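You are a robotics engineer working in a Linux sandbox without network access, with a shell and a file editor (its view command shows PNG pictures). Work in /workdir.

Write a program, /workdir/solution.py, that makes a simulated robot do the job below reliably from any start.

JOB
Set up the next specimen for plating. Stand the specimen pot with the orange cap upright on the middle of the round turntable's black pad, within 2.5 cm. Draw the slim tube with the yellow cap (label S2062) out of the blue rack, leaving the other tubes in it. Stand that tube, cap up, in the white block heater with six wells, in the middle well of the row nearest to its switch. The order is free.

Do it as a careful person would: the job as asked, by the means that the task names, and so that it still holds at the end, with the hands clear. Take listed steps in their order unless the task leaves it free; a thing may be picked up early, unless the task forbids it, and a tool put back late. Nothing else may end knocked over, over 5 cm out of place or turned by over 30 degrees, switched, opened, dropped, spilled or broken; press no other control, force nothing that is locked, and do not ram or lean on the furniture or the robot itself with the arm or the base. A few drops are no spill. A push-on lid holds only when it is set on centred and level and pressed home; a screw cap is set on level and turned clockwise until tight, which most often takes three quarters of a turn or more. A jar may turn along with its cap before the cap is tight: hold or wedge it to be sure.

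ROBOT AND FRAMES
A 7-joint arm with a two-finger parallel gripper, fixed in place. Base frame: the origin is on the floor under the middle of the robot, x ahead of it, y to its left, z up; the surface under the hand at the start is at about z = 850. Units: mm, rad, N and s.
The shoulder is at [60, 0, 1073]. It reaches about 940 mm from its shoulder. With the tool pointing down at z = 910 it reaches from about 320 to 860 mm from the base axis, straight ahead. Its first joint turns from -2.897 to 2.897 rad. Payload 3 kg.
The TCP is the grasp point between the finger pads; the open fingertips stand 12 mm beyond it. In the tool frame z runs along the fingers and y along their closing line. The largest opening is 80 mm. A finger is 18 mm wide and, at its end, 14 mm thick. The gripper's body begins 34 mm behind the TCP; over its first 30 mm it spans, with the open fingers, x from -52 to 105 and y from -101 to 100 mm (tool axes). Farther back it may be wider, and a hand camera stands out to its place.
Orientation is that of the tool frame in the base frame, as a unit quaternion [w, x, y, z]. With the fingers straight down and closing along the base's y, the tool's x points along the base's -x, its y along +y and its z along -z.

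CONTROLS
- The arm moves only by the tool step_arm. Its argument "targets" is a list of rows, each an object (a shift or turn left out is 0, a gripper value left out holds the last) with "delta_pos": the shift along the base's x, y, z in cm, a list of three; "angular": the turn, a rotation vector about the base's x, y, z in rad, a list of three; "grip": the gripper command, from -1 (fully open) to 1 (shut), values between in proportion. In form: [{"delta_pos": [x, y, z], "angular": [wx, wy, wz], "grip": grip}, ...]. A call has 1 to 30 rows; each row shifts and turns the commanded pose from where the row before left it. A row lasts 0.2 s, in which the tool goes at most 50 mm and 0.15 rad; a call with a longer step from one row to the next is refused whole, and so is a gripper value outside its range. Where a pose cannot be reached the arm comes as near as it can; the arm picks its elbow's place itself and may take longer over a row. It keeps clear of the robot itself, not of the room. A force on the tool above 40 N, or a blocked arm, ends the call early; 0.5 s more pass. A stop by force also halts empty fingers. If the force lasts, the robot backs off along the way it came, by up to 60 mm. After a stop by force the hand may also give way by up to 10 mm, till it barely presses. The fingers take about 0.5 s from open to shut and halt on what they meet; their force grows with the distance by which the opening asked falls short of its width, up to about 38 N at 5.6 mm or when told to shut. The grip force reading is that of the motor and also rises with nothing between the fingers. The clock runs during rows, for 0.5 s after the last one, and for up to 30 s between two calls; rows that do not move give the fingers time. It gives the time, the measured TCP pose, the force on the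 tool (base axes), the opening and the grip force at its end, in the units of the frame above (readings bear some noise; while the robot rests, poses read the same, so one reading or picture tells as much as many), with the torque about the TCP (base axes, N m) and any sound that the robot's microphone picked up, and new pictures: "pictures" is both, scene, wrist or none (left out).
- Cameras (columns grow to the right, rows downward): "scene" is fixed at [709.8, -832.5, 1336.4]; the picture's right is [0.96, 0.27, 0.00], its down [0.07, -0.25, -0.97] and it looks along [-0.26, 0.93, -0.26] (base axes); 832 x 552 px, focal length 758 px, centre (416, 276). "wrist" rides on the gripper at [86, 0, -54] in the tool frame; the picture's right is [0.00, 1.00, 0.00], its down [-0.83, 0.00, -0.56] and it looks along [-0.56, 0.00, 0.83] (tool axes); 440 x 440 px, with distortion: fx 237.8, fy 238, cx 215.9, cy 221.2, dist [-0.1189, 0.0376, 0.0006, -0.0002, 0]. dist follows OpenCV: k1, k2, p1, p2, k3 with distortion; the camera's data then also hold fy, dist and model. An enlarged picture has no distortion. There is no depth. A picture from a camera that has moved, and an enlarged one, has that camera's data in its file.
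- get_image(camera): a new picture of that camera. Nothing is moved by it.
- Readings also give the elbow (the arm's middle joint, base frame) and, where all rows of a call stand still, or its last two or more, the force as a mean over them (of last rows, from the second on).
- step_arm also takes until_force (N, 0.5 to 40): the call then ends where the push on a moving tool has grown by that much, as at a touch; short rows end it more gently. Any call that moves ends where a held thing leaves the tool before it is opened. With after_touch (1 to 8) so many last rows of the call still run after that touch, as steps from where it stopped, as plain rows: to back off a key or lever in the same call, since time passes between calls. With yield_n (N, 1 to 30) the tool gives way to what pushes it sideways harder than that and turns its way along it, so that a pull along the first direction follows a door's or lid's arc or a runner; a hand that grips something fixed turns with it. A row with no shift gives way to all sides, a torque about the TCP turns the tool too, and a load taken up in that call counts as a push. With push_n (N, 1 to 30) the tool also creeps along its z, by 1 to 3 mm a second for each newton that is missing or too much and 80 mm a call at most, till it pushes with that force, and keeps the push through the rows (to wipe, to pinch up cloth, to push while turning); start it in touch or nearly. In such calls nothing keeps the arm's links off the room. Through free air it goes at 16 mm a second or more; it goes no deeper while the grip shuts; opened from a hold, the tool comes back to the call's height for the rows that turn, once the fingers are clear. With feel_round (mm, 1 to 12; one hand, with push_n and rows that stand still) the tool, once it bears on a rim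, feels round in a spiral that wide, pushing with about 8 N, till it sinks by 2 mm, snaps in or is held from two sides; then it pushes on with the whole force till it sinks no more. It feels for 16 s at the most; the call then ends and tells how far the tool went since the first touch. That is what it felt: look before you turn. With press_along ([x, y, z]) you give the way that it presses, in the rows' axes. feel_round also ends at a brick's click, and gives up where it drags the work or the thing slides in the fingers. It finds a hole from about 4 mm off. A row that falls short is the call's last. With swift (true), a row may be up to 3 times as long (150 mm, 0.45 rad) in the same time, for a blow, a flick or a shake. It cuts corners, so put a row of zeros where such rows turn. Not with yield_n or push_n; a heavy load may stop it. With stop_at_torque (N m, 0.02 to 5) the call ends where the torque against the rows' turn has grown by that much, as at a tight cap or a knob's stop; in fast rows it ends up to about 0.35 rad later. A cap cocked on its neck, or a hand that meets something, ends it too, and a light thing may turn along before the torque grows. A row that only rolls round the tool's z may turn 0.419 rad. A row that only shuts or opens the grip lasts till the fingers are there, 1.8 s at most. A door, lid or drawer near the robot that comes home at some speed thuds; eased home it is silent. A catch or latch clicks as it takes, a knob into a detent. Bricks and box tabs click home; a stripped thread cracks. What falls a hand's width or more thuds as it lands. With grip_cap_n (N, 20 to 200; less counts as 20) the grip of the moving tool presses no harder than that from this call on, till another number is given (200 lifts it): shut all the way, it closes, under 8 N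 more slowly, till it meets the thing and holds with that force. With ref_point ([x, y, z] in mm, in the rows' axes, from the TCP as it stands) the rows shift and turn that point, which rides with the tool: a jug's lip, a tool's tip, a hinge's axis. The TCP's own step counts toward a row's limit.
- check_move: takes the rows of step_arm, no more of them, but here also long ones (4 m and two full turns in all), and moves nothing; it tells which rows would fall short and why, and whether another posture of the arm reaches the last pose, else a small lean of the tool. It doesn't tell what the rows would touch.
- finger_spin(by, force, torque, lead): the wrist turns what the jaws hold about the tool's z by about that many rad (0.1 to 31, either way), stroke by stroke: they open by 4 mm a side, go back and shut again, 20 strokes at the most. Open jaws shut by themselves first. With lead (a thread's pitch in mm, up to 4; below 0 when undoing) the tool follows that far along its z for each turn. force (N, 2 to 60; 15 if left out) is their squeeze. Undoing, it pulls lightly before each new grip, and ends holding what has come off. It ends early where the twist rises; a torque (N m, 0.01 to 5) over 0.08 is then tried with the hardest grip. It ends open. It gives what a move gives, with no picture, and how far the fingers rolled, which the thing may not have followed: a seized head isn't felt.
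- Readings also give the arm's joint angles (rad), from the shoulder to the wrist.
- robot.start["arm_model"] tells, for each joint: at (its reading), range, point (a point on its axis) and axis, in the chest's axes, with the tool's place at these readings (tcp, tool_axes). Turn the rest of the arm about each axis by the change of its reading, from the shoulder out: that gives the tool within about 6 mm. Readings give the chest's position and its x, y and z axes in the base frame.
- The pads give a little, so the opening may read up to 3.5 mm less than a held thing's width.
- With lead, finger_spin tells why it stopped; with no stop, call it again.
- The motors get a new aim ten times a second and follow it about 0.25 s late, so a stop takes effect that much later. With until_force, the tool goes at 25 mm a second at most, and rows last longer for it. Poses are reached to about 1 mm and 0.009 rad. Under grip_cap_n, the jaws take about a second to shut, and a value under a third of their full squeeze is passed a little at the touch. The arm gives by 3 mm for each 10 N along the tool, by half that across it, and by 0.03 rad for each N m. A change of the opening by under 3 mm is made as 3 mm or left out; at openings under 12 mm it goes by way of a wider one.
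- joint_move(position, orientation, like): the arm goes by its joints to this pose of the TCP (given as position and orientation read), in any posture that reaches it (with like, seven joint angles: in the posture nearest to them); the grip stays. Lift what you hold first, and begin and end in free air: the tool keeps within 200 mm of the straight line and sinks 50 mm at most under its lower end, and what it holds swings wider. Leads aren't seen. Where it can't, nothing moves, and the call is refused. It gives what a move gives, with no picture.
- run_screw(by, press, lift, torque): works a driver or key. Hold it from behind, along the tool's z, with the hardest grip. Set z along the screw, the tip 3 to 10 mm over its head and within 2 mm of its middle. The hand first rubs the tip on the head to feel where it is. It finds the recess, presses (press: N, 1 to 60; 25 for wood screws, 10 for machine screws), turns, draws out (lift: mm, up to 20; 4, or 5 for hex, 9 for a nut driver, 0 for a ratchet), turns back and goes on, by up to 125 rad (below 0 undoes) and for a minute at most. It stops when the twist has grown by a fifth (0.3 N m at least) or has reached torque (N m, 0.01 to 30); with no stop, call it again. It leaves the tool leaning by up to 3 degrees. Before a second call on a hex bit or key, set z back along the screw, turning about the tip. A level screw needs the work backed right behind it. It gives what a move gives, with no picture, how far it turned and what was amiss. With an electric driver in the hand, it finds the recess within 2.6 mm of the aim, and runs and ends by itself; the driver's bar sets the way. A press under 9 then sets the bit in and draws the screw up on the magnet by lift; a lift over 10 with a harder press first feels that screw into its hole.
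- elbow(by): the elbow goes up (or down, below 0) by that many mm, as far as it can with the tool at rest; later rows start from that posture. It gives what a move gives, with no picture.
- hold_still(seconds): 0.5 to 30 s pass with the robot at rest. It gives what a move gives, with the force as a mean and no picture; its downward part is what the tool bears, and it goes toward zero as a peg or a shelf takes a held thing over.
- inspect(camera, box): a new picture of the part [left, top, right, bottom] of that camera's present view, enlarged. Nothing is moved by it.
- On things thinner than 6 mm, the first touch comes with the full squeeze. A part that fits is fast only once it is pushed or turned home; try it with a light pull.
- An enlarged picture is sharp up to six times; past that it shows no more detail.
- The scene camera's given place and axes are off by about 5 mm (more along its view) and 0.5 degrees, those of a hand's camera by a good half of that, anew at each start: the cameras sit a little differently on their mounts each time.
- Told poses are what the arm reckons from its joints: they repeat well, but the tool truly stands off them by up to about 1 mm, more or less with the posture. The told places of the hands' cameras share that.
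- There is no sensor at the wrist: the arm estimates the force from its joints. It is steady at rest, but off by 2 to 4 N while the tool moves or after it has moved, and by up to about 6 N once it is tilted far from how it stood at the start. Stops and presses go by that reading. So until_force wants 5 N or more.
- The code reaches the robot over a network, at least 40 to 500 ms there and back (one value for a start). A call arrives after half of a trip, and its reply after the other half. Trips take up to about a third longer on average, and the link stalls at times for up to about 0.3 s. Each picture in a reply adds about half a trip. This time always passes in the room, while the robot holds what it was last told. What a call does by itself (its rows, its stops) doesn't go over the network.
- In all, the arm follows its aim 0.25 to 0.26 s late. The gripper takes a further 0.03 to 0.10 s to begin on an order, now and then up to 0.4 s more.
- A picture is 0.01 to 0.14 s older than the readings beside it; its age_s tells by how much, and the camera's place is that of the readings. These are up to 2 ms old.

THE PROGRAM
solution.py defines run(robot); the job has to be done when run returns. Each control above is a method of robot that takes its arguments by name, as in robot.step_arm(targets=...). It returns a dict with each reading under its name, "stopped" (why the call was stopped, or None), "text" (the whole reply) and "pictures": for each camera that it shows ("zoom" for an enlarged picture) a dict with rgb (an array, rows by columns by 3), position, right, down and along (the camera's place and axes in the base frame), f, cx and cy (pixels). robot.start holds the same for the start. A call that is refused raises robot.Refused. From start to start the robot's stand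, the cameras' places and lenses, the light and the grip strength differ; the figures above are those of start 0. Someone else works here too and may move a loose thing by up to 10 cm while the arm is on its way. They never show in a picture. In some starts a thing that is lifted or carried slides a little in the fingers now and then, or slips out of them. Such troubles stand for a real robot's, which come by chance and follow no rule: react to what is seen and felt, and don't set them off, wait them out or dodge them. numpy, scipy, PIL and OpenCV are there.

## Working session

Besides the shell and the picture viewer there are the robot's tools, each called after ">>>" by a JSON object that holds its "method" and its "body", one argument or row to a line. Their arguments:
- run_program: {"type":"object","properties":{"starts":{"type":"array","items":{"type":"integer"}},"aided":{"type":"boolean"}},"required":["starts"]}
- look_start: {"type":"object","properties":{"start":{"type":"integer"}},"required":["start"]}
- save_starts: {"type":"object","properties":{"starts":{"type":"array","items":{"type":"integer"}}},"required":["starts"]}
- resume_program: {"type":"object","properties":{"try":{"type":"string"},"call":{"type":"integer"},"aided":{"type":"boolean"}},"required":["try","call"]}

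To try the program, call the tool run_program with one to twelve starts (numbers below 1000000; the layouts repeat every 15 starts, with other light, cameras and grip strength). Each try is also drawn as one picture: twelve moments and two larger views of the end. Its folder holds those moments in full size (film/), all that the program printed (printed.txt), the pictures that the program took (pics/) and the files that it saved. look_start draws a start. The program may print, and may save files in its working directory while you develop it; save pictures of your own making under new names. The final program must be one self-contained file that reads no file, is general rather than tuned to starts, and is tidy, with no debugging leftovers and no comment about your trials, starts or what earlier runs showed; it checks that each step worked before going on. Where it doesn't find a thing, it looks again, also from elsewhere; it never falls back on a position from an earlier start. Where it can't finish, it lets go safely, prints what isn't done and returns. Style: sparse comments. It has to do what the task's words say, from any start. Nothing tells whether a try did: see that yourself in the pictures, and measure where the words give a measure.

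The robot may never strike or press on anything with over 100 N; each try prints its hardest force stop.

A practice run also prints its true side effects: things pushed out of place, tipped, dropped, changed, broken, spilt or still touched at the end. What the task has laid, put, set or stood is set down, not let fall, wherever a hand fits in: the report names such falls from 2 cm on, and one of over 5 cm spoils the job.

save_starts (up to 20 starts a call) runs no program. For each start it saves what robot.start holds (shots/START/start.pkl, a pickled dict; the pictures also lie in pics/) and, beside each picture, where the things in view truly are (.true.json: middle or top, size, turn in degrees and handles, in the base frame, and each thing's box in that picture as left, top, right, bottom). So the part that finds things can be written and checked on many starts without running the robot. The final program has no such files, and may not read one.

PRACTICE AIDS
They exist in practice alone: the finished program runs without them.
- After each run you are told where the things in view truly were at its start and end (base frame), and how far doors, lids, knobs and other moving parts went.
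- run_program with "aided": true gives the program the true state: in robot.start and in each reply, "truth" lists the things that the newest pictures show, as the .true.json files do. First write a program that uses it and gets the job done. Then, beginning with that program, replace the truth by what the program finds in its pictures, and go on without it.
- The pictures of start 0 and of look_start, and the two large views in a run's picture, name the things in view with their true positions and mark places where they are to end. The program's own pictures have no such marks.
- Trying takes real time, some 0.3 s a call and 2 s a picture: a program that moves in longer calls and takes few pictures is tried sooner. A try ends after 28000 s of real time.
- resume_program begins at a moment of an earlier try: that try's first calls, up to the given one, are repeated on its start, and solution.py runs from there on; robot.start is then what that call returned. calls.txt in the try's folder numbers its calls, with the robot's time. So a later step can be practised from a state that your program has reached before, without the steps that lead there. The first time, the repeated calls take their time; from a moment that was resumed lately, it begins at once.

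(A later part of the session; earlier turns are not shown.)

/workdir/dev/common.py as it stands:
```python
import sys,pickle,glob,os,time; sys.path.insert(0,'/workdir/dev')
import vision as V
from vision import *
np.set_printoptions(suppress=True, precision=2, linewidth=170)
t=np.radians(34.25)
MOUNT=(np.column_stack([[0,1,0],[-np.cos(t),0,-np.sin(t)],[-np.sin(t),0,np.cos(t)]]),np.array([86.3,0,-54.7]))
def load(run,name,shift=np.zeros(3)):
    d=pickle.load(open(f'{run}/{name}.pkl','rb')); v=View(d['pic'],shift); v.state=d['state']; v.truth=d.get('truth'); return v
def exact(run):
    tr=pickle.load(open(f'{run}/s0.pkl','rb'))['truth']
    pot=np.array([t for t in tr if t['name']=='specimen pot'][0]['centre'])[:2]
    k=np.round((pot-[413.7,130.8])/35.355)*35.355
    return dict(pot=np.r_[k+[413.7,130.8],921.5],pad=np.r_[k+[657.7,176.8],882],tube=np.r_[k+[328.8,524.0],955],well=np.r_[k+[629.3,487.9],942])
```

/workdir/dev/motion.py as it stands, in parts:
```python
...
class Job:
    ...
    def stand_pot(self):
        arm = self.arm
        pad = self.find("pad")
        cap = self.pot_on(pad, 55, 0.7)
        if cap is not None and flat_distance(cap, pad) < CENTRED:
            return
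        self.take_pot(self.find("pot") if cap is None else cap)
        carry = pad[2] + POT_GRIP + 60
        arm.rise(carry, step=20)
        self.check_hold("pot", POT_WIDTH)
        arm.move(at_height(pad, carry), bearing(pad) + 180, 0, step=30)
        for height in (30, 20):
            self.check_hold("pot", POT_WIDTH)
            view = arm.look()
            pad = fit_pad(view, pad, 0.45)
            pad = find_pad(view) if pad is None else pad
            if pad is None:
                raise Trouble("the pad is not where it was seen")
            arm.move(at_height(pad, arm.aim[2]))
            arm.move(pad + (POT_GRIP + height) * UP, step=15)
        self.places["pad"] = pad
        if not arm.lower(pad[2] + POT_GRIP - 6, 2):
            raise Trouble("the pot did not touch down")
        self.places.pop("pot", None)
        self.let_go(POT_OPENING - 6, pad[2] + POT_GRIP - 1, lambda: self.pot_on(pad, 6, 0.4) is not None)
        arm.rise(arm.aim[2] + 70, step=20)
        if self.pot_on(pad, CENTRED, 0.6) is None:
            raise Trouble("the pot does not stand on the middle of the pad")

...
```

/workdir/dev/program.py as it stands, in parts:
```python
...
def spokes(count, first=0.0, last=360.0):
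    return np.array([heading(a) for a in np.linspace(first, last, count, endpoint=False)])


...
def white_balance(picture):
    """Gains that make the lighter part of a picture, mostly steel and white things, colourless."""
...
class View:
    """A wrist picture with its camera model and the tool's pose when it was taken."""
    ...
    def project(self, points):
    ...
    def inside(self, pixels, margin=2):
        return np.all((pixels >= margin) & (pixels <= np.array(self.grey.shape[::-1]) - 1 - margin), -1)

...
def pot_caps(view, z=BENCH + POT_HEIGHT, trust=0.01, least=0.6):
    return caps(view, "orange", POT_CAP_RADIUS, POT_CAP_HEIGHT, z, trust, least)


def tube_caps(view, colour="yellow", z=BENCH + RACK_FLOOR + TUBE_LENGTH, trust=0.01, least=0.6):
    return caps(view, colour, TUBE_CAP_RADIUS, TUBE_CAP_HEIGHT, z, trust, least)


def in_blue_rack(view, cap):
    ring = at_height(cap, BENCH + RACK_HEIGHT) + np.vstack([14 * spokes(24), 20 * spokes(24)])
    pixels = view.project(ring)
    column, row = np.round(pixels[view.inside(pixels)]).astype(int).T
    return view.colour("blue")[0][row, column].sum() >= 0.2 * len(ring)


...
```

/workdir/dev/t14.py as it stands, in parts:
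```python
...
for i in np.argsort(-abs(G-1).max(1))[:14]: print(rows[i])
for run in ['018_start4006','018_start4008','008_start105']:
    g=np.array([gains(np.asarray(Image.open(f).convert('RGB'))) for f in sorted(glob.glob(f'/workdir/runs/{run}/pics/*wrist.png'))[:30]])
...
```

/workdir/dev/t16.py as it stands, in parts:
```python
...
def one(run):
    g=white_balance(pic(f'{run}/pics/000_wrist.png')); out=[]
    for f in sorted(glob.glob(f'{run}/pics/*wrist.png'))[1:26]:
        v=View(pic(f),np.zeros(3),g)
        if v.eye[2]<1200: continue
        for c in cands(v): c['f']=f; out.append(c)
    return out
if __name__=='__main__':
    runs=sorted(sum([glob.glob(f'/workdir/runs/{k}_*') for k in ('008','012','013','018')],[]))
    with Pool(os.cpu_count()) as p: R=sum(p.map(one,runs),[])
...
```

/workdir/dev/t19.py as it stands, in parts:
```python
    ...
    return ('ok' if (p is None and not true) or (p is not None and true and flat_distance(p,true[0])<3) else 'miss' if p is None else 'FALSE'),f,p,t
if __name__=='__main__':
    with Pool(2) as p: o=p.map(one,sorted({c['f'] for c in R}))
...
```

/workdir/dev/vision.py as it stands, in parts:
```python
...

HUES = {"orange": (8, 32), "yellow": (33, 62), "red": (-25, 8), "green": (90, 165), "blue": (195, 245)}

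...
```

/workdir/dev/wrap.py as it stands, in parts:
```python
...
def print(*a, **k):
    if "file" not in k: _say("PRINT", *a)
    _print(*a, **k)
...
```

>>> {"method": "run_program", "body": {
  "starts": [5020,5021,5022,5023,5024,5025]
}}

```text
start 5020: the program ran to its end; ended at 122 s after 89 calls; force stops 0; side effects: none; picture: runs/026_start5020/film.png
truly, at the start (base frame, mm): specimen pot middle [449.0, 166.0, 884.0], turned 135.0 degrees; turntable's pad top [693.0, 212.0, 882.0], turned 135.0 degrees; sample tube middle [364.0, 559.0, 903.0], turned -32.0 degrees; block heater's middle front well top [665.0, 523.0, 900.0], turned 135.0 degrees; pot cap middle [555.0, 60.0, 915.0], turned 135.0 degrees; specimen pot middle [555.0, 60.0, 884.0], turned 135.0 degrees; pot cap middle [449.0, 166.0, 915.0], turned 135.0 degrees; wire loop middle [784.0, 108.0, 960.0], turned 135.0 degrees; wire loop middle [816.0, 77.0, 960.0], turned 135.0 degrees; turntable disc middle [693.0, 212.0, 877.0], turned to 0.0 degrees (shut 0.0, open 360.0); plate turntable middle [693.0, 212.0, 860.0], turned -45.0 degrees; loop stand middle [795.0, 88.0, 872.0], turned -45.0 degrees; petri dish lid middle [594.0, 311.0, 861.0], turned -45.0 degrees
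truly, at the end (base frame, mm): specimen pot middle [693.0, 212.0, 916.0], turned 129.0 degrees; turntable's pad top [693.0, 212.0, 882.0], turned 135.0 degrees; sample tube middle [665.0, 523.0, 949.0], turned 9.0 degrees; block heater's middle front well top [665.0, 523.0, 900.0], turned 135.0 degrees; pot cap middle [693.0, 212.0, 947.0], turned 129.0 degrees; wire loop middle [784.0, 108.0, 960.0], turned 135.0 degrees; turntable disc middle [693.0, 212.0, 877.0], turned to 0.2 degrees (shut 0.0, open 360.0); wire loop middle [816.0, 77.0, 960.0], turned 135.0 degrees; pot cap middle [555.0, 60.0, 915.0], turned 135.0 degrees; plate turntable middle [693.0, 212.0, 860.0], turned -45.0 degrees; steriliser switch middle [767.0, 315.0, 897.0], turned to 0.0 degrees (shut 0.0, open 90.0); petri dish lid middle [594.0, 311.0, 861.0], turned -45.0 degrees; specimen pot middle [555.0, 60.0, 884.0], turned 135.0 degrees; blood agar dish middle [594.0, 311.0, 857.0], turned -45.0 degrees; loop stand middle [795.0, 88.0, 872.0], turned -45.0 degrees; loop steriliser middle [813.0, 346.0, 936.0], turned -45.0 degrees
truly, parts that move: turntable disc turns from 0 (shut) to 360 (open) degrees: 0 at the start, 0 to 0.2 on the way, 0.2 at the end; steriliser switch turns from 0 (shut) to 90 (open) degrees: 0 at the start, 0 to 0 on the way, 0 at the end; block heater switch turns from 0 (shut) to 90 (open) degrees: 0 at the start, 0 to 0 on the way, 0 at the end; mixer cup slides from 0 (shut) to 4 (open) mm: -0 at the start, -0 to -0 on the way, -0 at the end; vortex mixer switch turns from 0 (shut) to 90 (open) degrees: 0 at the start, 0 to 0 on the way, 0 at the end
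mode 0 {'cast': (0.72, 1.0, 1.3), 'gain': 0.8, 'blur': 0.0, 'noise': 3}
Done.

start 5021: the program ran to its end; ended at 145 s after 118 calls; force stops 0; side effects: none; picture: runs/026_start5021/film.png
truly, at the start (base frame, mm): specimen pot middle [449.0, 237.0, 884.0], turned 135.0 degrees; turntable's pad top [693.0, 283.0, 882.0], turned 135.0 degrees; sample tube middle [364.0, 630.0, 903.0], turned -32.0 degrees; block heater's middle front well top [665.0, 594.0, 900.0], turned 135.0 degrees; pot cap middle [449.0, 237.0, 915.0], turned 135.0 degrees; pot cap middle [555.0, 131.0, 915.0], turned 135.0 degrees; specimen pot middle [555.0, 131.0, 884.0], turned 135.0 degrees; petri dish lid middle [594.0, 382.0, 861.0], turned -45.0 degrees; blood agar dish middle [594.0, 382.0, 857.0], turned -45.0 degrees; petri dish lid middle [509.0, 460.0, 861.0], turned -20.0 degrees; chocolate agar dish middle [509.0, 460.0, 857.0], turned -20.0 degrees; turntable disc middle [693.0, 283.0, 877.0], turned to 0.0 degrees (shut 0.0, open 360.0)
truly, at the end (base frame, mm): specimen pot middle [693.0, 283.0, 916.0], turned 134.0 degrees; turntable's pad top [693.0, 283.0, 882.0], turned 134.0 degrees; sample tube middle [665.0, 595.0, 949.0], turned 14.0 degrees; block heater's middle front well top [665.0, 594.0, 900.0], turned 135.0 degrees; pot cap middle [693.0, 283.0, 947.0], turned 134.0 degrees; wire loop middle [784.0, 179.0, 960.0], turned 135.0 degrees; turntable disc middle [693.0, 283.0, 877.0], turned to -0.6 degrees (shut 0.0, open 360.0); wire loop middle [816.0, 148.0, 960.0], turned 135.0 degrees; pot cap middle [555.0, 131.0, 915.0], turned 135.0 degrees; plate turntable middle [693.0, 283.0, 860.0], turned -45.0 degrees;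 steriliser switch middle [767.0, 385.0, 897.0], turned to 0.0 degrees (shut 0.0, open 90.0); petri dish lid middle [594.0, 382.0, 861.0], turned -45.0 degrees; specimen pot middle [555.0, 131.0, 884.0], turned 135.0 degrees; blood agar dish middle [594.0, 382.0, 857.0], turned -45.0 degrees; loop stand middle [795.0, 159.0, 872.0], turned -45.0 degrees; loop steriliser middle [813.0, 417.0, 936.0], turned -45.0 degrees
truly, parts that move: turntable disc turns from 0 (shut) to 360 (open) degrees: 0 at the start, -0.6 to 0 on the way, -0.6 at the end; steriliser switch turns from 0 (shut) to 90 (open) degrees: 0 at the start, 0 to 0 on the way, 0 at the end; block heater switch turns from 0 (shut) to 90 (open) degrees: 0 at the start, 0 to 0 on the way, 0 at the end; mixer cup slides from 0 (shut) to 4 (open) mm: -0 at the start, -0 to -0 on the way, -0 at the end; vortex mixer switch turns from 0 (shut) to 90 (open) degrees: 0 at the start, 0 to 0 on the way, 0 at the end
mode 1 {'cast': (1, 1, 1), 'gain': 0.4, 'blur': 0.5, 'noise': 4}
the pot on the turntable: the pot is not where it was seen
Done.

start 5022: the program ran to its end; ended at 104 s after 96 calls; force stops 0; side effects: none; picture: runs/026_start5022/film.png
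truly, at the start (base frame, mm): specimen pot middle [378.0, 166.0, 884.0], turned 135.0 degrees; turntable's pad top [622.0, 212.0, 882.0], turned 135.0 degrees; sample tube middle [293.0, 559.0, 903.0], turned -32.0 degrees; block heater's middle front well top [594.0, 523.0, 900.0], turned 135.0 degrees; pot cap middle [484.0, 60.0, 915.0], turned 135.0 degrees; specimen pot middle [484.0, 60.0, 884.0], turned 135.0 degrees; pot cap middle [378.0, 166.0, 915.0], turned 135.0 degrees; wire loop middle [714.0, 108.0, 960.0], turned 135.0 degrees; turntable disc middle [622.0, 212.0, 877.0], turned to 0.0 degrees (shut 0.0, open 360.0); wire loop middle [745.0, 77.0, 960.0], turned 135.0 degrees; plate turntable middle [622.0, 212.0, 860.0], turned -45.0 degrees; loop stand middle [725.0, 88.0, 872.0], turned -45.0 degrees; petri dish lid middle [523.0, 311.0, 861.0], turned -45.0 degrees; blood agar dish middle [523.0, 311.0, 857.0], turned -45.0 degrees; petri dish lid middle [438.0, 389.0, 861.0], turned -20.0 degrees; steriliser switch middle [697.0, 315.0, 897.0], turned to 0.0 degrees (shut 0.0, open 90.0)
truly, at the end (base frame, mm): specimen pot middle [622.0, 211.0, 916.0], turned 127.0 degrees; turntable's pad top [622.0, 212.0, 882.0], turned 135.0 degrees; sample tube middle [594.0, 524.0, 949.0], turned 13.0 degrees; block heater's middle front well top [594.0, 523.0, 900.0], turned 135.0 degrees; pot cap middle [622.0, 211.0, 947.0], turned 127.0 degrees; wire loop middle [714.0, 108.0, 960.0], turned 135.0 degrees; turntable disc middle [622.0, 212.0, 877.0], turned to 0.3 degrees (shut 0.0, open 360.0); wire loop middle [745.0, 77.0, 960.0], turned 135.0 degrees; pot cap middle [484.0, 60.0, 915.0], turned 135.0 degrees; plate turntable middle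 [622.0, 212.0, 860.0], turned -45.0 degrees; steriliser switch middle [697.0, 315.0, 897.0], turned to 0.0 degrees (shut 0.0, open 90.0); petri dish lid middle [523.0, 311.0, 861.0], turned -45.0 degrees; specimen pot middle [484.0, 60.0, 884.0], turned 135.0 degrees; blood agar dish middle [523.0, 311.0, 857.0], turned -45.0 degrees; loop stand middle [725.0, 88.0, 872.0], turned -45.0 degrees; loop steriliser middle [742.0, 346.0, 936.0], turned -45.0 degrees
truly, parts that move: turntable disc turns from 0 (shut) to 360 (open) degrees: 0 at the start, 0 to 0.3 on the way, 0.3 at the end; steriliser switch turns from 0 (shut) to 90 (open) degrees: 0 at the start, 0 to 0 on the way, 0 at the end; block heater switch turns from 0 (shut) to 90 (open) degrees: 0 at the start, 0 to 0 on the way, 0 at the end; mixer cup slides from 0 (shut) to 4 (open) mm: -0 at the start, -0 to -0 on the way, -0 at the end; vortex mixer switch turns from 0 (shut) to 90 (open) degrees: 0 at the start, 0 to 0 on the way, 0 at the end
mode 2 {'cast': (1, 1, 1), 'gain': 1.0, 'blur': 1.1, 'noise': 2}
Done.

start 5023: the program ran to its end; ended at 252 s after 216 calls; force stops 0; side effects: none; picture: runs/026_start5023/film.png
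truly, at the start (base frame, mm): specimen pot middle [484.0, 131.0, 884.0], turned 135.0 degrees; turntable's pad top [728.0, 177.0, 882.0], turned 135.0 degrees; sample tube middle [400.0, 524.0, 903.0], turned -32.0 degrees; block heater's middle front well top [700.0, 488.0, 900.0], turned 135.0 degrees; pot cap middle [484.0, 131.0, 915.0], turned 135.0 degrees; tube cap middle [450.0, 473.0, 948.0], turned -21.0 degrees; tube cap middle [400.0, 473.0, 948.0], turned -54.0 degrees; petri dish lid middle [544.0, 354.0, 861.0], turned -20.0 degrees; chocolate agar dish middle [544.0, 354.0, 857.0], turned -20.0 degrees; petri dish lid middle [629.0, 276.0, 861.0], turned -45.0 degrees; tube cap middle [374.0, 499.0, 948.0], turned -65.0 degrees; sample tube middle [450.0, 473.0, 903.0], turned -21.0 degrees; blood agar dish middle [629.0, 276.0, 857.0], turned -45.0 degrees; sample tube middle [400.0, 473.0, 903.0], turned -54.0 degrees; tube cap middle [400.0, 524.0, 948.0], turned -32.0 degrees; pot cap middle [590.0, 25.0, 915.0], turned 135.0 degrees
truly, at the end (base frame, mm): specimen pot middle [484.0, 131.0, 884.0], turned 135.0 degrees; turntable's pad top [728.0, 177.0, 882.0], turned 135.0 degrees; sample tube middle [700.0, 489.0, 949.0], turned 6.0 degrees; block heater's middle front well top [700.0, 488.0, 900.0], turned 135.0 degrees
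truly, parts that move: block heater switch turns from 0 (shut) to 90 (open) degrees: 0 at the start, 0 to 0 on the way, 0 at the end; mixer cup slides from 0 (shut) to 4 (open) mm: -0 at the start, -0 to -0 on the way, -0 at the end; vortex mixer switch turns from 0 (shut) to 90 (open) degrees: 0 at the start, 0 to 0 on the way, 0 at the end; steriliser switch turns from 0 (shut) to 90 (open) degrees: 0 at the start, 0 to 0 on the way, 0 at the end; turntable disc turns from 0 (shut) to 360 (open) degrees: 0 at the start, 0 to 0 on the way, 0 at the end
mode 3 {'cast': (1.1, 1, 0.85), 'gain': 1.6, 'blur': 0.0, 'noise': 2}
the pot on the turntable: the pot was not found
the pot on the turntable: the pot was not found
the pot on the turntable: the pot was not found
the pot on the turntable: the pot was not found
the pot on the turntable: the pot was not found
the pot on the turntable: the pot was not found
Not done: the pot on the turntable

start 5024: the program ran to its end; ended at 102 s after 89 calls; force stops 0; side effects: none; picture: runs/026_start5024/film.png
truly, at the start (base frame, mm): specimen pot middle [414.0, 131.0, 884.0], turned 135.0 degrees; turntable's pad top [658.0, 177.0, 882.0], turned 135.0 degrees; sample tube middle [329.0, 524.0, 903.0], turned -32.0 degrees; block heater's middle front well top [629.0, 488.0, 900.0], turned 135.0 degrees; pot cap middle [520.0, 25.0, 915.0], turned 135.0 degrees; specimen pot middle [520.0, 25.0, 884.0], turned 135.0 degrees; pot cap middle [414.0, 131.0, 915.0], turned 135.0 degrees; wire loop middle [749.0, 73.0, 960.0], turned 135.0 degrees; wire loop middle [780.0, 42.0, 960.0], turned 135.0 degrees; turntable disc middle [658.0, 177.0, 877.0], turned to 0.0 degrees (shut 0.0, open 360.0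); loop stand middle [760.0, 53.0, 872.0], turned -45.0 degrees; plate turntable middle [658.0, 177.0, 860.0], turned -45.0 degrees; petri dish lid middle [559.0, 276.0, 861.0], turned -45.0 degrees; blood agar dish middle [559.0, 276.0, 857.0], turned -45.0 degrees; steriliser switch middle [732.0, 279.0, 897.0], turned to 0.0 degrees (shut 0.0, open 90.0); petri dish lid middle [474.0, 354.0, 861.0], turned -20.0 degrees
truly, at the end (base frame, mm): specimen pot middle [658.0, 178.0, 916.0], turned 131.0 degrees; turntable's pad top [658.0, 177.0, 882.0], turned 135.0 degrees; sample tube middle [629.0, 488.0, 949.0], turned 10.0 degrees; block heater's middle front well top [629.0, 488.0, 900.0], turned 135.0 degrees; pot cap middle [658.0, 178.0, 947.0], turned 131.0 degrees; wire loop middle [749.0, 73.0, 960.0], turned 135.0 degrees; turntable disc middle [658.0, 177.0, 877.0], turned to 0.0 degrees (shut 0.0, open 360.0); wire loop middle [780.0, 42.0, 960.0], turned 135.0 degrees; pot cap middle [520.0, 25.0, 915.0], turned 135.0 degrees; plate turntable middle [658.0, 177.0, 860.0], turned -45.0 degrees; steriliser switch middle [732.0, 279.0, 897.0], turned to 0.0 degrees (shut 0.0, open 90.0); petri dish lid middle [559.0, 276.0, 861.0], turned -45.0 degrees; specimen pot middle [520.0, 25.0, 884.0], turned 135.0 degrees; blood agar dish middle [559.0, 276.0, 857.0], turned -45.0 degrees; loop stand middle [760.0, 53.0, 872.0], turned -45.0 degrees; loop steriliser middle [778.0, 311.0, 936.0], turned -45.0 degrees
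truly, parts that move: turntable disc turns from 0 (shut) to 360 (open) degrees: 0 at the start, 0 to 0 on the way, 0 at the end; steriliser switch turns from 0 (shut) to 90 (open) degrees: 0 at the start, 0 to 0 on the way, 0 at the end; block heater switch turns from 0 (shut) to 90 (open) degrees: 0 at the start, 0 to 0 on the way, 0 at the end; mixer cup slides from 0 (shut) to 4 (open) mm: -0 at the start, -0 to -0 on the way, -0 at the end; vortex mixer switch turns from 0 (shut) to 90 (open) degrees: 0 at the start, 0 to 0 on the way, 0 at the end
mode 4 {'cast': (0.9, 1.15, 0.9), 'gain': 1.0, 'blur': 0.4, 'noise': 9}
Done.

start 5025: the program ran to its end; ended at 256 s after 171 calls; force stops 0; side effects: none; picture: runs/026_start5025/film.png
truly, at the start (base frame, mm): specimen pot middle [414.0, 131.0, 884.0], turned 135.0 degrees; turntable's pad top [658.0, 177.0, 882.0], turned 135.0 degrees; sample tube middle [329.0, 524.0, 903.0], turned -32.0 degrees; block heater's middle front well top [629.0, 488.0, 900.0], turned 135.0 degrees; pot cap middle [520.0, 25.0, 915.0], turned 135.0 degrees; pot cap middle [414.0, 131.0, 915.0], turned 135.0 degrees; specimen pot middle [520.0, 25.0, 884.0], turned 135.0 degrees; wire loop middle [749.0, 73.0, 960.0], turned 135.0 degrees; turntable disc middle [658.0, 177.0, 877.0], turned to 0.0 degrees (shut 0.0, open 360.0); plate turntable middle [658.0, 177.0, 860.0], turned -45.0 degrees; petri dish lid middle [559.0, 276.0, 861.0], turned -45.0 degrees; wire loop middle [780.0, 42.0, 960.0], turned 135.0 degrees; blood agar dish middle [559.0, 276.0, 857.0], turned -45.0 degrees; loop stand middle [760.0, 53.0, 872.0], turned -45.0 degrees; petri dish lid middle [474.0, 354.0, 861.0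], turned -20.0 degrees
truly, at the end (base frame, mm): specimen pot middle [655.0, 177.0, 916.0], turned 129.0 degrees; turntable's pad top [658.0, 177.0, 882.0], turned 136.0 degrees; sample tube middle [630.0, 488.0, 949.0], turned 10.0 degrees; block heater's middle front well top [629.0, 488.0, 900.0], turned 135.0 degrees; pot cap middle [655.0, 177.0, 947.0], turned 129.0 degrees; wire loop middle [749.0, 73.0, 960.0], turned 135.0 degrees; turntable disc middle [658.0, 177.0, 877.0], turned to 1.0 degrees (shut 0.0, open 360.0); wire loop middle [780.0, 42.0, 960.0], turned 135.0 degrees; pot cap middle [520.0, 25.0, 915.0], turned 135.0 degrees; plate turntable middle [658.0, 177.0, 860.0], turned -45.0 degrees; steriliser switch middle [732.0, 279.0, 897.0], turned to 0.0 degrees (shut 0.0, open 90.0); petri dish lid middle [559.0, 276.0, 861.0], turned -45.0 degrees; specimen pot middle [520.0, 25.0, 884.0], turned 135.0 degrees; blood agar dish middle [559.0, 276.0, 857.0], turned -45.0 degrees; loop stand middle [760.0, 53.0, 872.0], turned -45.0 degrees; loop steriliser middle [778.0, 311.0, 936.0], turned -45.0 degrees
truly, parts that move: turntable disc turns from 0 (shut) to 360 (open) degrees: 0 at the start, 0 to 1 on the way, 1 at the end; steriliser switch turns from 0 (shut) to 90 (open) degrees: 0 at the start, 0 to 0 on the way, 0 at the end; block heater switch turns from 0 (shut) to 90 (open) degrees: 0 at the start, 0 to 0 on the way, 0 at the end; mixer cup slides from 0 (shut) to 4 (open) mm: -0 at the start, -0 to -0 on the way, -0 at the end; vortex mixer switch turns from 0 (shut) to 90 (open) degrees: 0 at the start, 0 to 0 on the way, 0 at the end
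mode 5 {'cast': (1.25, 0.97, 0.75), 'gain': 0.7, 'blur': 0.7, 'noise': 4}
the pot on the turntable: the pot did not touch down
the pot on the turntable: the pot did not touch down
Done.
```

```bash
cd /workdir && grep -n -v "^    \|^  view\|check_move" runs/026_start5025/log.txt | cut -c1-190 | sed -n '28,120p' | sed 's/ q=\[[^]]*\]//'
```

```text
79:60.7 step_arm n=2 grip -1.00 p=[630.2, 489.3, 1069.8] F=[0.9, -3.3, -1.4] op=80.0/0.1   
80:62.6 joint_move n=0  p=[620.9, 166.4, 1155.5] F=[1.5, -1.6, 0.4] op=80.0/0.2   
87:66.0 joint_move n=0  p=[399.3, 126.6, 1154.9] F=[2.6, -1.8, 1.0] op=80.0/0.1   
90:71.5 joint_move n=0  p=[414.8, 132.8, 1150.2] F=[-0.7, -0.4, 1.0] op=80.0/0.0   
91:72.9 step_arm n=2 grip -0.60 p=[414.8, 132.8, 1150.3] F=[-0.9, -0.6, 1.0] op=64.0/0.0   
92:74.3 step_arm n=3  p=[414.3, 132.1, 1070.1] F=[0.3, 0.3, 0.7] op=64.0/0.2   
98:76.9 step_arm n=4  p=[411.8, 130.1, 991.9] F=[-0.9, 0.1, 1.3] op=64.0/0.0   
101:78.8 step_arm n=3  p=[411.5, 130.9, 942.1] F=[0.5, 0.8, 1.4] op=64.0/0.0   
104:80.4 step_arm n=1  p=[415.1, 131.0, 941.1] F=[0.0, -0.6, 0.4] op=64.0/0.0   
105:83.4 step_arm n=11  p=[414.6, 130.9, 890.2] F=[1.0, -1.2, 1.6] op=64.0/0.1   
108:85.3 step_arm n=2 grip 1.00 p=[414.5, 130.9, 890.3] F=[0.8, 0.1, 1.5] op=34.2/24.0   
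109:87.1 step_arm n=5  p=[414.0, 130.8, 984.9] F=[-0.1, -0.5, -0.1] op=34.2/24.0   
110:89.7 step_arm n=9  p=[657.7, 176.6, 985.1] F=[-0.4, -0.7, 0.0] op=34.2/24.3   
113:91.2 step_arm n=1  p=[656.1, 176.1, 984.9] F=[-0.3, -0.4, 0.0] op=34.2/23.8   
114:92.4 step_arm n=2  p=[656.0, 176.1, 955.4] F=[-0.5, -1.1, 0.9] op=34.2/24.3   
117:93.8 step_arm n=1  p=[655.9, 176.1, 955.5] F=[-0.6, -1.1, 0.6] op=34.2/23.6   
118:94.8 step_arm n=1  p=[655.9, 176.3, 945.3] F=[0.0, 0.2, 1.2] op=34.2/23.6   
119:98.4 step_arm n=14  p=[656.2, 175.9, 921.8] F=[-0.5, -0.1, 6.0] op=34.2/23.8   
120:PRINT the pot on the turntable: the pot did not touch down
121:100.2 step_arm n=5  p=[655.8, 176.1, 1004.6] F=[0.5, -0.8, -0.8] op=34.2/23.6   
122:102.6 step_arm n=8  p=[413.4, 131.0, 1004.3] F=[0.7, -0.3, 0.0] op=34.2/23.8   
123:109.4 step_arm n=30  p=[414.2, 131.7, 917.2] F=[-0.7, -1.5, 0.8] op=34.2/24.0   
124:112.5 step_arm n=12  p=[414.6, 131.5, 890.3] F=[-1.3, 0.4, 1.2] op=34.1/23.8 STOP stopped in row 11: the force on the tool changed by as much as w
125:113.9 step_arm n=2 grip -0.00 p=[414.6, 131.5, 890.3] F=[-1.3, 0.3, 0.7] op=40.0/0.1   
126:114.9 step_arm n=1  p=[414.4, 131.4, 889.2] F=[-1.4, 0.5, 0.8] op=40.0/0.0   
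127:116.1 step_arm n=2 grip -0.36 p=[414.4, 131.4, 889.3] F=[-1.3, 0.5, 0.9] op=54.1/0.1   
128:117.3 step_arm n=2  p=[414.1, 131.3, 897.3] F=[-0.5, -0.4, 0.5] op=54.1/0.0   
129:119.5 step_arm n=7  p=[413.6, 131.5, 1069.5] F=[-0.6, -1.6, 0.3] op=54.1/0.0   
130:120.9 step_arm n=2 grip -1.00 p=[413.7, 131.5, 1069.9] F=[-0.7, -1.6, 0.4] op=80.0/0.0   
131:126.0 joint_move n=0  p=[613.4, 477.6, 1155.6] F=[0.0, -4.4, -0.5] op=80.0/0.1   
138:130.1 joint_move n=0  p=[619.2, 165.9, 1154.7] F=[1.1, -2.5, 0.6] op=80.0/0.0   
144:133.5 joint_move n=0  p=[399.6, 125.5, 1154.9] F=[1.8, -1.9, 1.0] op=80.0/0.0   
147:139.0 joint_move n=0  p=[413.6, 132.5, 1150.4] F=[0.5, -1.0, 0.7] op=80.0/0.0   
148:140.3 step_arm n=2 grip -0.60 p=[413.6, 132.5, 1150.3] F=[0.5, -1.0, 0.7] op=64.0/0.0   
149:141.7 step_arm n=3  p=[413.9, 132.7, 1069.3] F=[-0.3, -1.3, 1.9] op=64.0/0.0   
155:144.4 step_arm n=4  p=[411.6, 130.2, 991.9] F=[-0.7, -0.2, 0.5] op=64.0/0.1   
158:146.3 step_arm n=3  p=[411.6, 130.3, 941.4] F=[-0.7, -1.3, 1.0] op=64.0/0.1   
161:147.9 step_arm n=1  p=[413.6, 131.0, 941.9] F=[-1.0, -0.3, 0.5] op=64.0/0.1   
162:150.9 step_arm n=11  p=[413.8, 131.3, 890.0] F=[0.4, -0.9, 0.8] op=64.0/0.0   
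165:152.8 step_arm n=2 grip 1.00 p=[413.8, 131.3, 890.0] F=[0.3, -0.8, 0.9] op=34.1/23.7   
166:154.6 step_arm n=5  p=[412.5, 131.1, 985.6] F=[-0.5, -1.4, -0.9] op=34.1/24.0   
167:157.2 step_arm n=9  p=[658.1, 176.4, 985.1] F=[-1.9, -0.6, 0.7] op=34.1/24.5   
170:158.7 step_arm n=1  p=[655.2, 175.8, 984.9] F=[-0.1, -0.7, 0.0] op=34.1/24.0   
171:160.1 step_arm n=3  p=[655.4, 176.4, 954.4] F=[0.8, -0.8, 0.8] op=34.1/23.7   
174:161.6 step_arm n=1  p=[655.3, 176.4, 954.6] F=[0.8, -0.8, 0.7] op=34.1/24.3   
175:162.6 step_arm n=1  p=[655.0, 176.3, 945.2] F=[0.5, -1.4, 0.9] op=34.1/23.4   
176:166.2 step_arm n=14  p=[655.6, 176.0, 921.7] F=[-1.3, -0.1, 6.0] op=34.1/23.8   
177:PRINT the pot on the turntable: the pot did not touch down
178:167.9 step_arm n=5  p=[655.0, 175.7, 1004.2] F=[-0.6, -0.6, -1.4] op=34.1/23.3   
179:170.3 step_arm n=8  p=[413.4, 130.9, 1004.5] F=[0.2, -1.6, -0.4] op=34.1/24.1   
180:177.1 step_arm n=30  p=[414.3, 131.1, 917.7] F=[-0.7, -0.7, 0.9] op=34.1/23.7   
181:180.2 step_arm n=12  p=[414.5, 131.6, 890.0] F=[0.4, 0.3, 1.8] op=34.1/23.8 STOP stopped in row 11: the force on the tool changed by as much as wa
182:181.6 step_arm n=2 grip -0.00 p=[414.5, 131.6, 890.0] F=[0.3, 0.2, 2.2] op=40.0/0.1   
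183:182.5 step_arm n=1  p=[414.4, 131.6, 888.8] F=[0.5, -0.1, 2.3] op=40.0/0.0   
184:183.9 step_arm n=2 grip -0.36 p=[414.4, 131.6, 888.9] F=[0.6, 0.0, 2.3] op=55.0/0.0   
185:185.2 step_arm n=2  p=[414.1, 131.5, 897.0] F=[-0.5, -0.1, 0.2] op=55.0/0.2   
186:187.4 step_arm n=7  p=[413.6, 131.5, 1069.6] F=[-0.3, -0.9, -0.9] op=55.0/0.0   
187:188.8 step_arm n=2 grip -1.00 p=[413.7, 131.6, 1069.5] F=[-0.3, -0.8, -0.6] op=80.0/0.0   
188:194.1 joint_move n=0  p=[613.2, 475.5, 1155.0] F=[1.0, -3.9, -0.6] op=80.0/0.1   
195:198.8 joint_move n=0  p=[619.4, 165.7, 1155.2] F=[1.2, -1.9, 1.5] op=80.0/0.0   
201:202.9 joint_move n=0  p=[399.5, 126.9, 1154.8] F=[0.2, -3.3, 0.8] op=80.0/0.1   
204:208.4 joint_move n=0  p=[414.5, 132.7, 1149.5] F=[0.1, -1.0, 0.7] op=80.0/0.0   
205:209.8 step_arm n=2 grip -0.60 p=[414.5, 132.7, 1149.7] F=[0.2, -0.9, 0.6] op=64.0/0.0   
206:211.3 step_arm n=3  p=[414.5, 132.8, 1069.6] F=[0.1, -0.7, 1.5] op=64.0/0.0   
212:213.9 step_arm n=4  p=[411.6, 129.8, 992.3] F=[-0.1, -0.7, 1.4] op=64.0/0.1   
215:215.8 step_arm n=3  p=[412.2, 130.4, 941.5] F=[0.1, -0.1, 1.4] op=64.0/0.0   
218:217.3 step_arm n=1  p=[414.0, 131.4, 941.4] F=[-0.9, -0.5, 1.1] op=64.0/0.0   
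219:220.3 step_arm n=11  p=[414.2, 131.5, 890.2] F=[-0.4, -1.6, 1.7] op=64.0/0.0   
222:222.2 step_arm n=2 grip 1.00 p=[414.2, 131.5, 890.2] F=[-0.4, -1.6, 1.6] op=34.1/23.8   
223:224.0 step_arm n=5  p=[413.6, 131.3, 985.7] F=[1.2, -1.5, -0.1] op=34.1/24.0   
224:226.6 step_arm n=9  p=[658.2, 176.7, 985.0] F=[-1.3, -1.2, -0.6] op=34.1/23.7   
227:228.2 step_arm n=1  p=[655.8, 175.6, 985.1] F=[0.2, 0.2, 0.1] op=34.1/24.3   
228:229.4 step_arm n=2  p=[655.8, 175.4, 955.1] F=[0.5, -0.6, 0.2] op=34.1/24.2   
231:230.8 step_arm n=1  p=[656.0, 176.2, 955.1] F=[-0.1, -0.5, -0.6] op=34.1/24.0   
232:231.8 step_arm n=1  p=[656.1, 176.4, 945.6] F=[-0.5, -0.9, 0.5] op=34.1/24.8   
233:235.6 step_arm n=14  p=[655.8, 177.0, 922.1] F=[-0.8, -1.2, 2.9] op=34.1/23.2 STOP stopped in row 14: the force on the tool changed by as much as w
234:237.0 step_arm n=2 grip -0.00 p=[655.8, 176.9, 922.1] F=[-0.7, -1.3, 2.4] op=40.0/0.1   
235:237.9 step_arm n=1  p=[655.7, 177.0, 920.8] F=[-0.6, -0.6, 2.3] op=40.0/0.0   
236:239.1 step_arm n=2 grip -0.45 p=[655.7, 177.0, 920.9] F=[-0.6, -0.8, 2.3] op=58.0/0.1   
237:240.3 step_arm n=2  p=[655.7, 176.8, 932.0] F=[-0.2, -1.3, -0.1] op=58.0/0.0   
240:242.4 step_arm n=4  p=[655.1, 176.4, 1001.1] F=[0.6, -1.6, 0.5] op=58.0/0.0   
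243:244.3 step_arm n=3  p=[654.9, 176.5, 1069.9] F=[-0.9, -1.0, -0.4] op=58.0/0.1   
244:245.7 step_arm n=2 grip -1.00 p=[655.1, 176.5, 1069.9] F=[-0.9, -1.1, -0.2] op=80.0/0.0   
245:250.9 joint_move n=0  p=[612.9, 476.3, 1155.0] F=[1.1, -3.6, -0.8] op=80.0/0.0   
252:255.0 joint_move n=0  p=[619.4, 166.3, 1154.9] F=[1.9, -2.6, 0.7] op=80.0/0.1   
260:PRINT Done.
```

```bash
cd /workdir/dev && cat > t20.py <<'E'
from common import *
run='/workdir/runs/026_start5023'
fs=sorted(glob.glob(run+'/v*.pkl'))
d=[pickle.load(open(f,'rb'))['pic'] for f in fs]
g=white_balance(d[1]); print(g)
ims=[]
for k,p in enumerate(d):
    v=View(p,np.zeros(3),g); px=v.project(np.array([484,131,921.5]))
    if p['f']<250 and v.inside(px,25) and len(ims)<6:
        x,y=px.astype(int); raw=p['rgb'][y,x]; c=v.rgb[y,x]
        print(k,raw,c,cv2.cvtColor(c[None,None].astype(np.float32)/255,cv2.COLOR_RGB2HSV).ravel())
        ims.append(v.rgb)
cv2.imwrite('/workdir/v/a.png',np.hstack(ims[:3])[...,::-1])
E
python3 t20.py; grep -n -B6 PRINT /workdir/runs/026_start5021/log.txt | cut -c1-170 | head -20
```

```text
[1.   1.14 1.42]
1 [255 251 205] [255 255 255] [0. 0. 1.]
2 [239 205 168] [239 234 238] [312.     0.02   0.94]
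17 [255 255 255] [255 255 255] [0. 0. 1.]
18 [255 255 255] [255 255 255] [0. 0. 1.]
19 [255 196  96] [255 224 136] [44.37  0.47  1.  ]
20 [255 225 181] [255 255 255] [0. 0. 1.]
1:PRINT mode 1 {'cast': (1, 1, 1), 'gain': 0.4, 'blur': 0.5, 'noise': 4}
--
120-  view 28 tcp [447.4 236.7 941.2] aim-tcp [ 0.3 -0.1  0.1]
121-    caps [<view 28>,orange,20.7,13.0,921.5,0.0,0.6] -> [[447.4 236.3 921.5]]
122-78.4 step_arm n=1  p=[448.2, 236.5, 941.2] F=[1.6, -1.0, 1.9] op=63.4/0.1 q=[0.5, -0.1, 0.1, 2.5, 0.0, 0.7, -0.0]   
123-81.0 step_arm n=10  p=[448.1, 235.6, 892.2] F=[1.4, -0.4, 1.4] op=63.4/0.1 q=[0.5, 0.0, 0.1, 2.6, -0.0, 0.5, -0.0]   
124-  view 29 tcp [447.7 236.3 893.2] aim-tcp [-0.1  0.  -0.1]
125-    caps [<view 29>,orange,20.7,13.0,921.5,0.0,0.4] -> []
126:PRINT the pot on the turntable: the pot is not where it was seen
--
195-    fit_pad [<view 48>,[640.9 65.9 882. ],0.7] -> None
196-    fit_pad [<view 48>,[595.9 383.9 882. ],0.7] -> None
197-    fit_pad [<view 48>,[691.9 287.9 882. ],0.7] -> [692.8 285.5 882. ]
198-    find_pad [<view 48>] -> [692.8 285.5 882. ]
199-  view 49 tcp [ 658.   268.8 1155. ] aim-tcp [-0.  -0.3 -0. ]
200-    caps [<view 49>,orange,20.7,13.0,953.5,0.0,0.7] -> [[693.1 285. 953.5]]
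201:PRINT Done.
```

View /workdir/v/a.png

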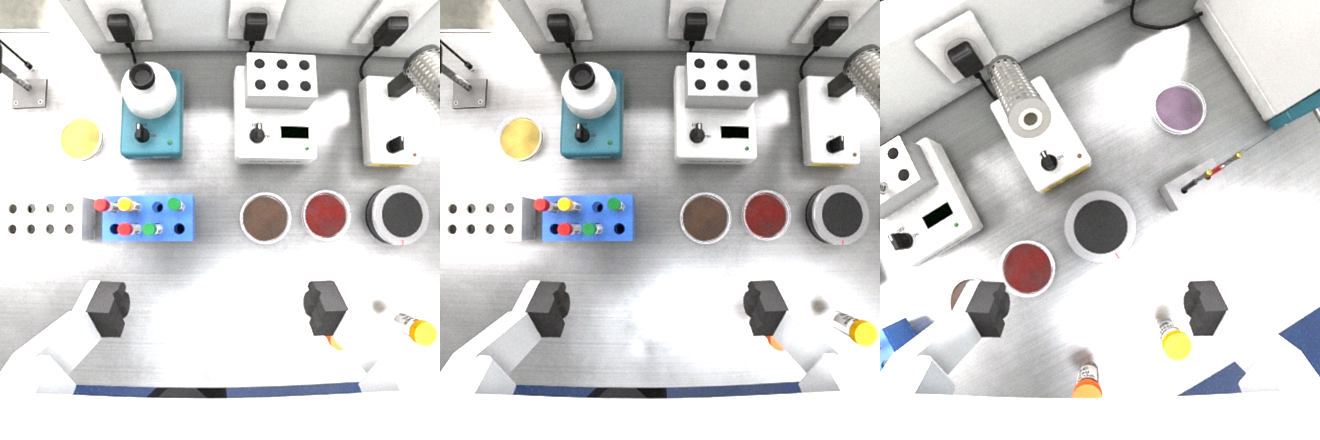

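```bash
cd /workdir/dev && sed -i 's/if not arm.lower(pad\[2\] + POT_GRIP - 6, 2):/if not arm.lower(pad[2] + POT_GRIP - 14, 2):/' motion.py && cat > t21.py <<'E'
from common import *
import json
from PIL import Image
from multiprocessing import Pool
def pic(f):
    d=json.load(open(f.replace('.png','.json'))); d['rgb']=np.asarray(Image.open(f).convert('RGB')); return d
def one(run):
    g=white_balance(pic(f'{run}/pics/000_wrist.png')); out=[]
    for f in sorted(glob.glob(f'{run}/pics/*.png'))[2:]:
        if 'scene' in f: continue
        v=View(pic(f),np.zeros(3),g)
        if v.eye[2]<1000: continue
        for name,cs,r in (('o',pot_caps(v),12),('y',[c for c in tube_caps(v) if in_blue_rack(v,c)],4)):
            for c in cs:
                px=np.round(v.project(c+r*spokes(12))).astype(int); px=px[v.inside(px)]
                if not len(px): continue
                col=np.median(v.rgb[px[:,1],px[:,0]],0)
                out.append((name,cv2.cvtColor(col[None,None].astype(np.float32)/255,cv2.COLOR_RGB2HSV).ravel(),col,f[14:]))
    return out
if __name__=='__main__':
    runs=sorted(sum([glob.glob(f'/workdir/runs/{k}_*') for k in ('008','013','018','025')],[])); runs=[r for r in runs if '018_start4006' not in r]
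    with Pool(2) as p: R=sum(p.map(one,runs),[])
    pickle.dump(R,open('hues.pkl','wb'))
    for n in 'oy':
        a=sorted([r for r in R if r[0]==n],key=lambda r:r[1][0])
        print(n,len(a),np.percentile([r[1] for r in a],[0,1,50,99,100],axis=0).T)
        for r in a[:3]+a[-4:]: print('  ',r[1:])
        print('  b/g',np.percentile([r[2][2]/r[2][1] for r in a],[0,1,50,99,100]))
E
time python3 t21.py; python3 t13.py | head -6
```

```text
o 322 [[16.28 16.57 18.23 25.62 28.24]
 [ 0.48  0.57  0.71  0.76  0.78]
 [ 0.35  0.39  0.86  1.    1.  ]]
   (array([16.28,  0.66,  0.95], dtype=float32), array([241. , 125.5,  82.5]), '018_start4008/pics/068_zoom.png')
   (array([16.29,  0.7 ,  0.65], dtype=float32), array([166.5,  82. ,  50.5]), '018_start4012/pics/073_zoom.png')
   (array([16.5 ,  0.68,  0.9 ], dtype=float32), array([228.5, 116.5,  74. ]), '008_start105/pics/004_wrist.png')
   (array([25.71,  0.63,  1.  ], dtype=float32), array([255., 163.,  94.]), '018_start4008/pics/057_wrist.png')
   (array([25.74,  0.64,  1.  ], dtype=float32), array([255. , 162.5,  93. ]), '018_start4008/pics/056_wrist.png')
   (array([26.92,  0.59,  0.97], dtype=float32), array([247. , 166.5, 101. ]), '018_start4008/pics/006_wrist.png')
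   (array([28.24,  0.57,  1.  ], dtype=float32), array([255. , 178.5, 110.5]), '018_start4008/pics/064_zoom.png')
  b/g [0.47 0.51 0.57 0.68 0.73]
y 329 [[41.01 41.39 44.25 59.51 60.  ]
 [ 0.63  0.66  0.86  0.92  0.95]
 [ 0.22  0.36  0.79  1.    1.  ]]
   (array([41.01,  0.8 ,  0.58], dtype=float32), array([148.5, 111. ,  30. ]), '025_start5118/pics/030_zoom.png')
   (array([41.33,  0.81,  0.54], dtype=float32), array([138.5, 103.5,  26. ]), '013_start308/pics/029_zoom.png')
   (array([41.37,  0.83,  0.65], dtype=float32), array([166.5, 123.5,  28. ]), '018_start4007/pics/027_zoom.png')
   (array([59.66,  0.69,  1.  ], dtype=float32), array([255., 254.,  80.]), '018_start4008/pics/003_zoom.png')
   (array([59.67,  0.71,  1.  ], dtype=float32), array([255., 254.,  75.]), '018_start4008/pics/006_wrist.png')
   (array([59.86,  0.82,  1.  ], dtype=float32), array([255. , 254.5,  46. ]), '018_start4008/pics/022_zoom.png')
   (array([60.  ,  0.67,  1.  ], dtype=float32), array([255. , 255. ,  84.5]), '018_start4008/pics/004_wrist.png')
  b/g [0.06 0.11 0.18 0.39 0.41]
181
r/g med 1.00 low 105:0.88 5118:0.93 5039:0.94 5079:0.94 high 5:1.07 5008:1.08 5110:1.08 4006:1.28
b/g med 0.99 low 4006:0.83 5110:0.89 5002:0.91 5:0.93 high 5090:1.06 310:1.06 5058:1.07 105:1.07
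mean med 114.00 low 5060:65.52 5005:74.84 5087:82.91 5036:87.54 high 5095:149.20 300:150.41 5061:155.42 4008:159.61
body med 125.00 low 5060:61.00 5084:62.83 5003:75.67 5005:81.00 high 5024:163.33 5034:163.33 5116:175.67 100:179.00
noise med 1.22 low 5046:0.52 5050:0.53 103:0.53 100:0.55 high 5110:13.37 5085:13.50 13:16.45 5002:16.60
real	1m24.841s
user	2m27.316s
sys	0m6.536s
```

```bash
cd /workdir/dev && sed -i 's/HUES = {"orange": (8, 32), "yellow": (33, 62)/HUES = {"orange": (8, 36), "yellow": (34, 66)/' vision.py && grep -n HUES vision.py | head -1; df -h /workdir | tail -1
```

```text
37:HUES = {"orange": (8, 36), "yellow": (34, 66), "red": (-25, 8), "green": (90, 165), "blue": (195, 245)}
/dev/vda        252G  4.5G   77G   6% /
```

>>> {"method": "save_starts", "body": {
  "starts": [7000,7001,7002,7003,7004,7005,7006,7007,7008,7009,7010,7011,7012,7013,7014,7015,7016,7017,7018,7019]
}}

```text
shots/7000: start.pkl, pics/000_scene.true.json, pics/000_wrist.true.json
shots/7001: start.pkl, pics/000_scene.true.json, pics/000_wrist.true.json
shots/7002: start.pkl, pics/000_scene.true.json, pics/000_wrist.true.json
shots/7003: start.pkl, pics/000_scene.true.json, pics/000_wrist.true.json
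shots/7004: start.pkl, pics/000_scene.true.json, pics/000_wrist.true.json
shots/7005: start.pkl, pics/000_scene.true.json, pics/000_wrist.true.json
shots/7006: start.pkl, pics/000_scene.true.json, pics/000_wrist.true.json
shots/7007: start.pkl, pics/000_scene.true.json, pics/000_wrist.true.json
shots/7008: start.pkl, pics/000_scene.true.json, pics/000_wrist.true.json
shots/7009: start.pkl, pics/000_scene.true.json, pics/000_wrist.true.json
shots/7010: start.pkl, pics/000_scene.true.json, pics/000_wrist.true.json
shots/7011: start.pkl, pics/000_scene.true.json, pics/000_wrist.true.json
shots/7012: start.pkl, pics/000_scene.true.json, pics/000_wrist.true.json
shots/7013: start.pkl, pics/000_scene.true.json, pics/000_wrist.true.json
shots/7014: start.pkl, pics/000_scene.true.json, pics/000_wrist.true.json
shots/7015: start.pkl, pics/000_scene.true.json, pics/000_wrist.true.json
shots/7016: start.pkl, pics/000_scene.true.json, pics/000_wrist.true.json
shots/7017: start.pkl, pics/000_scene.true.json, pics/000_wrist.true.json
shots/7018: start.pkl, pics/000_scene.true.json, pics/000_wrist.true.json
shots/7019: start.pkl, pics/000_scene.true.json, pics/000_wrist.true.json
```

>>> {"method": "save_starts", "body": {
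  "starts": [7020,7021,7022,7023,7024,7025,7026,7027,7028,7029,7030,7031,7032,7033,7034,7035,7036,7037,7038,7039]
}}

```text
shots/7020: start.pkl, pics/000_scene.true.json, pics/000_wrist.true.json
shots/7021: start.pkl, pics/000_scene.true.json, pics/000_wrist.true.json
shots/7022: start.pkl, pics/000_scene.true.json, pics/000_wrist.true.json
shots/7023: start.pkl, pics/000_scene.true.json, pics/000_wrist.true.json
shots/7024: start.pkl, pics/000_scene.true.json, pics/000_wrist.true.json
shots/7025: start.pkl, pics/000_scene.true.json, pics/000_wrist.true.json
shots/7026: start.pkl, pics/000_scene.true.json, pics/000_wrist.true.json
shots/7027: start.pkl, pics/000_scene.true.json, pics/000_wrist.true.json
shots/7028: start.pkl, pics/000_scene.true.json, pics/000_wrist.true.json
shots/7029: start.pkl, pics/000_scene.true.json, pics/000_wrist.true.json
shots/7030: start.pkl, pics/000_scene.true.json, pics/000_wrist.true.json
shots/7031: start.pkl, pics/000_scene.true.json, pics/000_wrist.true.json
shots/7032: start.pkl, pics/000_scene.true.json, pics/000_wrist.true.json
shots/7033: start.pkl, pics/000_scene.true.json, pics/000_wrist.true.json
shots/7034: start.pkl, pics/000_scene.true.json, pics/000_wrist.true.json
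shots/7035: start.pkl, pics/000_scene.true.json, pics/000_wrist.true.json
shots/7036: start.pkl, pics/000_scene.true.json, pics/000_wrist.true.json
shots/7037: start.pkl, pics/000_scene.true.json, pics/000_wrist.true.json
shots/7038: start.pkl, pics/000_scene.true.json, pics/000_wrist.true.json
shots/7039: start.pkl, pics/000_scene.true.json, pics/000_wrist.true.json
```

>>> {"method": "save_starts", "body": {
  "starts": [7040,7041,7042,7043,7044,7045,7046,7047,7048,7049,7050,7051,7052,7053,7054,7055,7056,7057,7058,7059]
}}

```text
shots/7040: start.pkl, pics/000_scene.true.json, pics/000_wrist.true.json
shots/7041: start.pkl, pics/000_scene.true.json, pics/000_wrist.true.json
shots/7042: start.pkl, pics/000_scene.true.json, pics/000_wrist.true.json
shots/7043: start.pkl, pics/000_scene.true.json, pics/000_wrist.true.json
shots/7044: start.pkl, pics/000_scene.true.json, pics/000_wrist.true.json
shots/7045: start.pkl, pics/000_scene.true.json, pics/000_wrist.true.json
shots/7046: start.pkl, pics/000_scene.true.json, pics/000_wrist.true.json
shots/7047: start.pkl, pics/000_scene.true.json, pics/000_wrist.true.json
shots/7048: start.pkl, pics/000_scene.true.json, pics/000_wrist.true.json
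shots/7049: start.pkl, pics/000_scene.true.json, pics/000_wrist.true.json
shots/7050: start.pkl, pics/000_scene.true.json, pics/000_wrist.true.json
shots/7051: start.pkl, pics/000_scene.true.json, pics/000_wrist.true.json
shots/7052: start.pkl, pics/000_scene.true.json, pics/000_wrist.true.json
shots/7053: start.pkl, pics/000_scene.true.json, pics/000_wrist.true.json
shots/7054: start.pkl, pics/000_scene.true.json, pics/000_wrist.true.json
shots/7055: start.pkl, pics/000_scene.true.json, pics/000_wrist.true.json
shots/7056: start.pkl, pics/000_scene.true.json, pics/000_wrist.true.json
shots/7057: start.pkl, pics/000_scene.true.json, pics/000_wrist.true.json
shots/7058: start.pkl, pics/000_scene.true.json, pics/000_wrist.true.json
shots/7059: start.pkl, pics/000_scene.true.json, pics/000_wrist.true.json
```

>>> {"method": "save_starts", "body": {
  "starts": [7060,7061,7062,7063,7064,7065,7066,7067,7068,7069,7070,7071,7072,7073,7074,7075,7076,7077,7078,7079]
}}

```text
shots/7060: start.pkl, pics/000_scene.true.json, pics/000_wrist.true.json
shots/7061: start.pkl, pics/000_scene.true.json, pics/000_wrist.true.json
shots/7062: start.pkl, pics/000_scene.true.json, pics/000_wrist.true.json
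shots/7063: start.pkl, pics/000_scene.true.json, pics/000_wrist.true.json
shots/7064: start.pkl, pics/000_scene.true.json, pics/000_wrist.true.json
shots/7065: start.pkl, pics/000_scene.true.json, pics/000_wrist.true.json
shots/7066: start.pkl, pics/000_scene.true.json, pics/000_wrist.true.json
shots/7067: start.pkl, pics/000_scene.true.json, pics/000_wrist.true.json
shots/7068: start.pkl, pics/000_scene.true.json, pics/000_wrist.true.json
shots/7069: start.pkl, pics/000_scene.true.json, pics/000_wrist.true.json
shots/7070: start.pkl, pics/000_scene.true.json, pics/000_wrist.true.json
shots/7071: start.pkl, pics/000_scene.true.json, pics/000_wrist.true.json
shots/7072: start.pkl, pics/000_scene.true.json, pics/000_wrist.true.json
shots/7073: start.pkl, pics/000_scene.true.json, pics/000_wrist.true.json
shots/7074: start.pkl, pics/000_scene.true.json, pics/000_wrist.true.json
shots/7075: start.pkl, pics/000_scene.true.json, pics/000_wrist.true.json
shots/7076: start.pkl, pics/000_scene.true.json, pics/000_wrist.true.json
shots/7077: start.pkl, pics/000_scene.true.json, pics/000_wrist.true.json
shots/7078: start.pkl, pics/000_scene.true.json, pics/000_wrist.true.json
shots/7079: start.pkl, pics/000_scene.true.json, pics/000_wrist.true.json
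```

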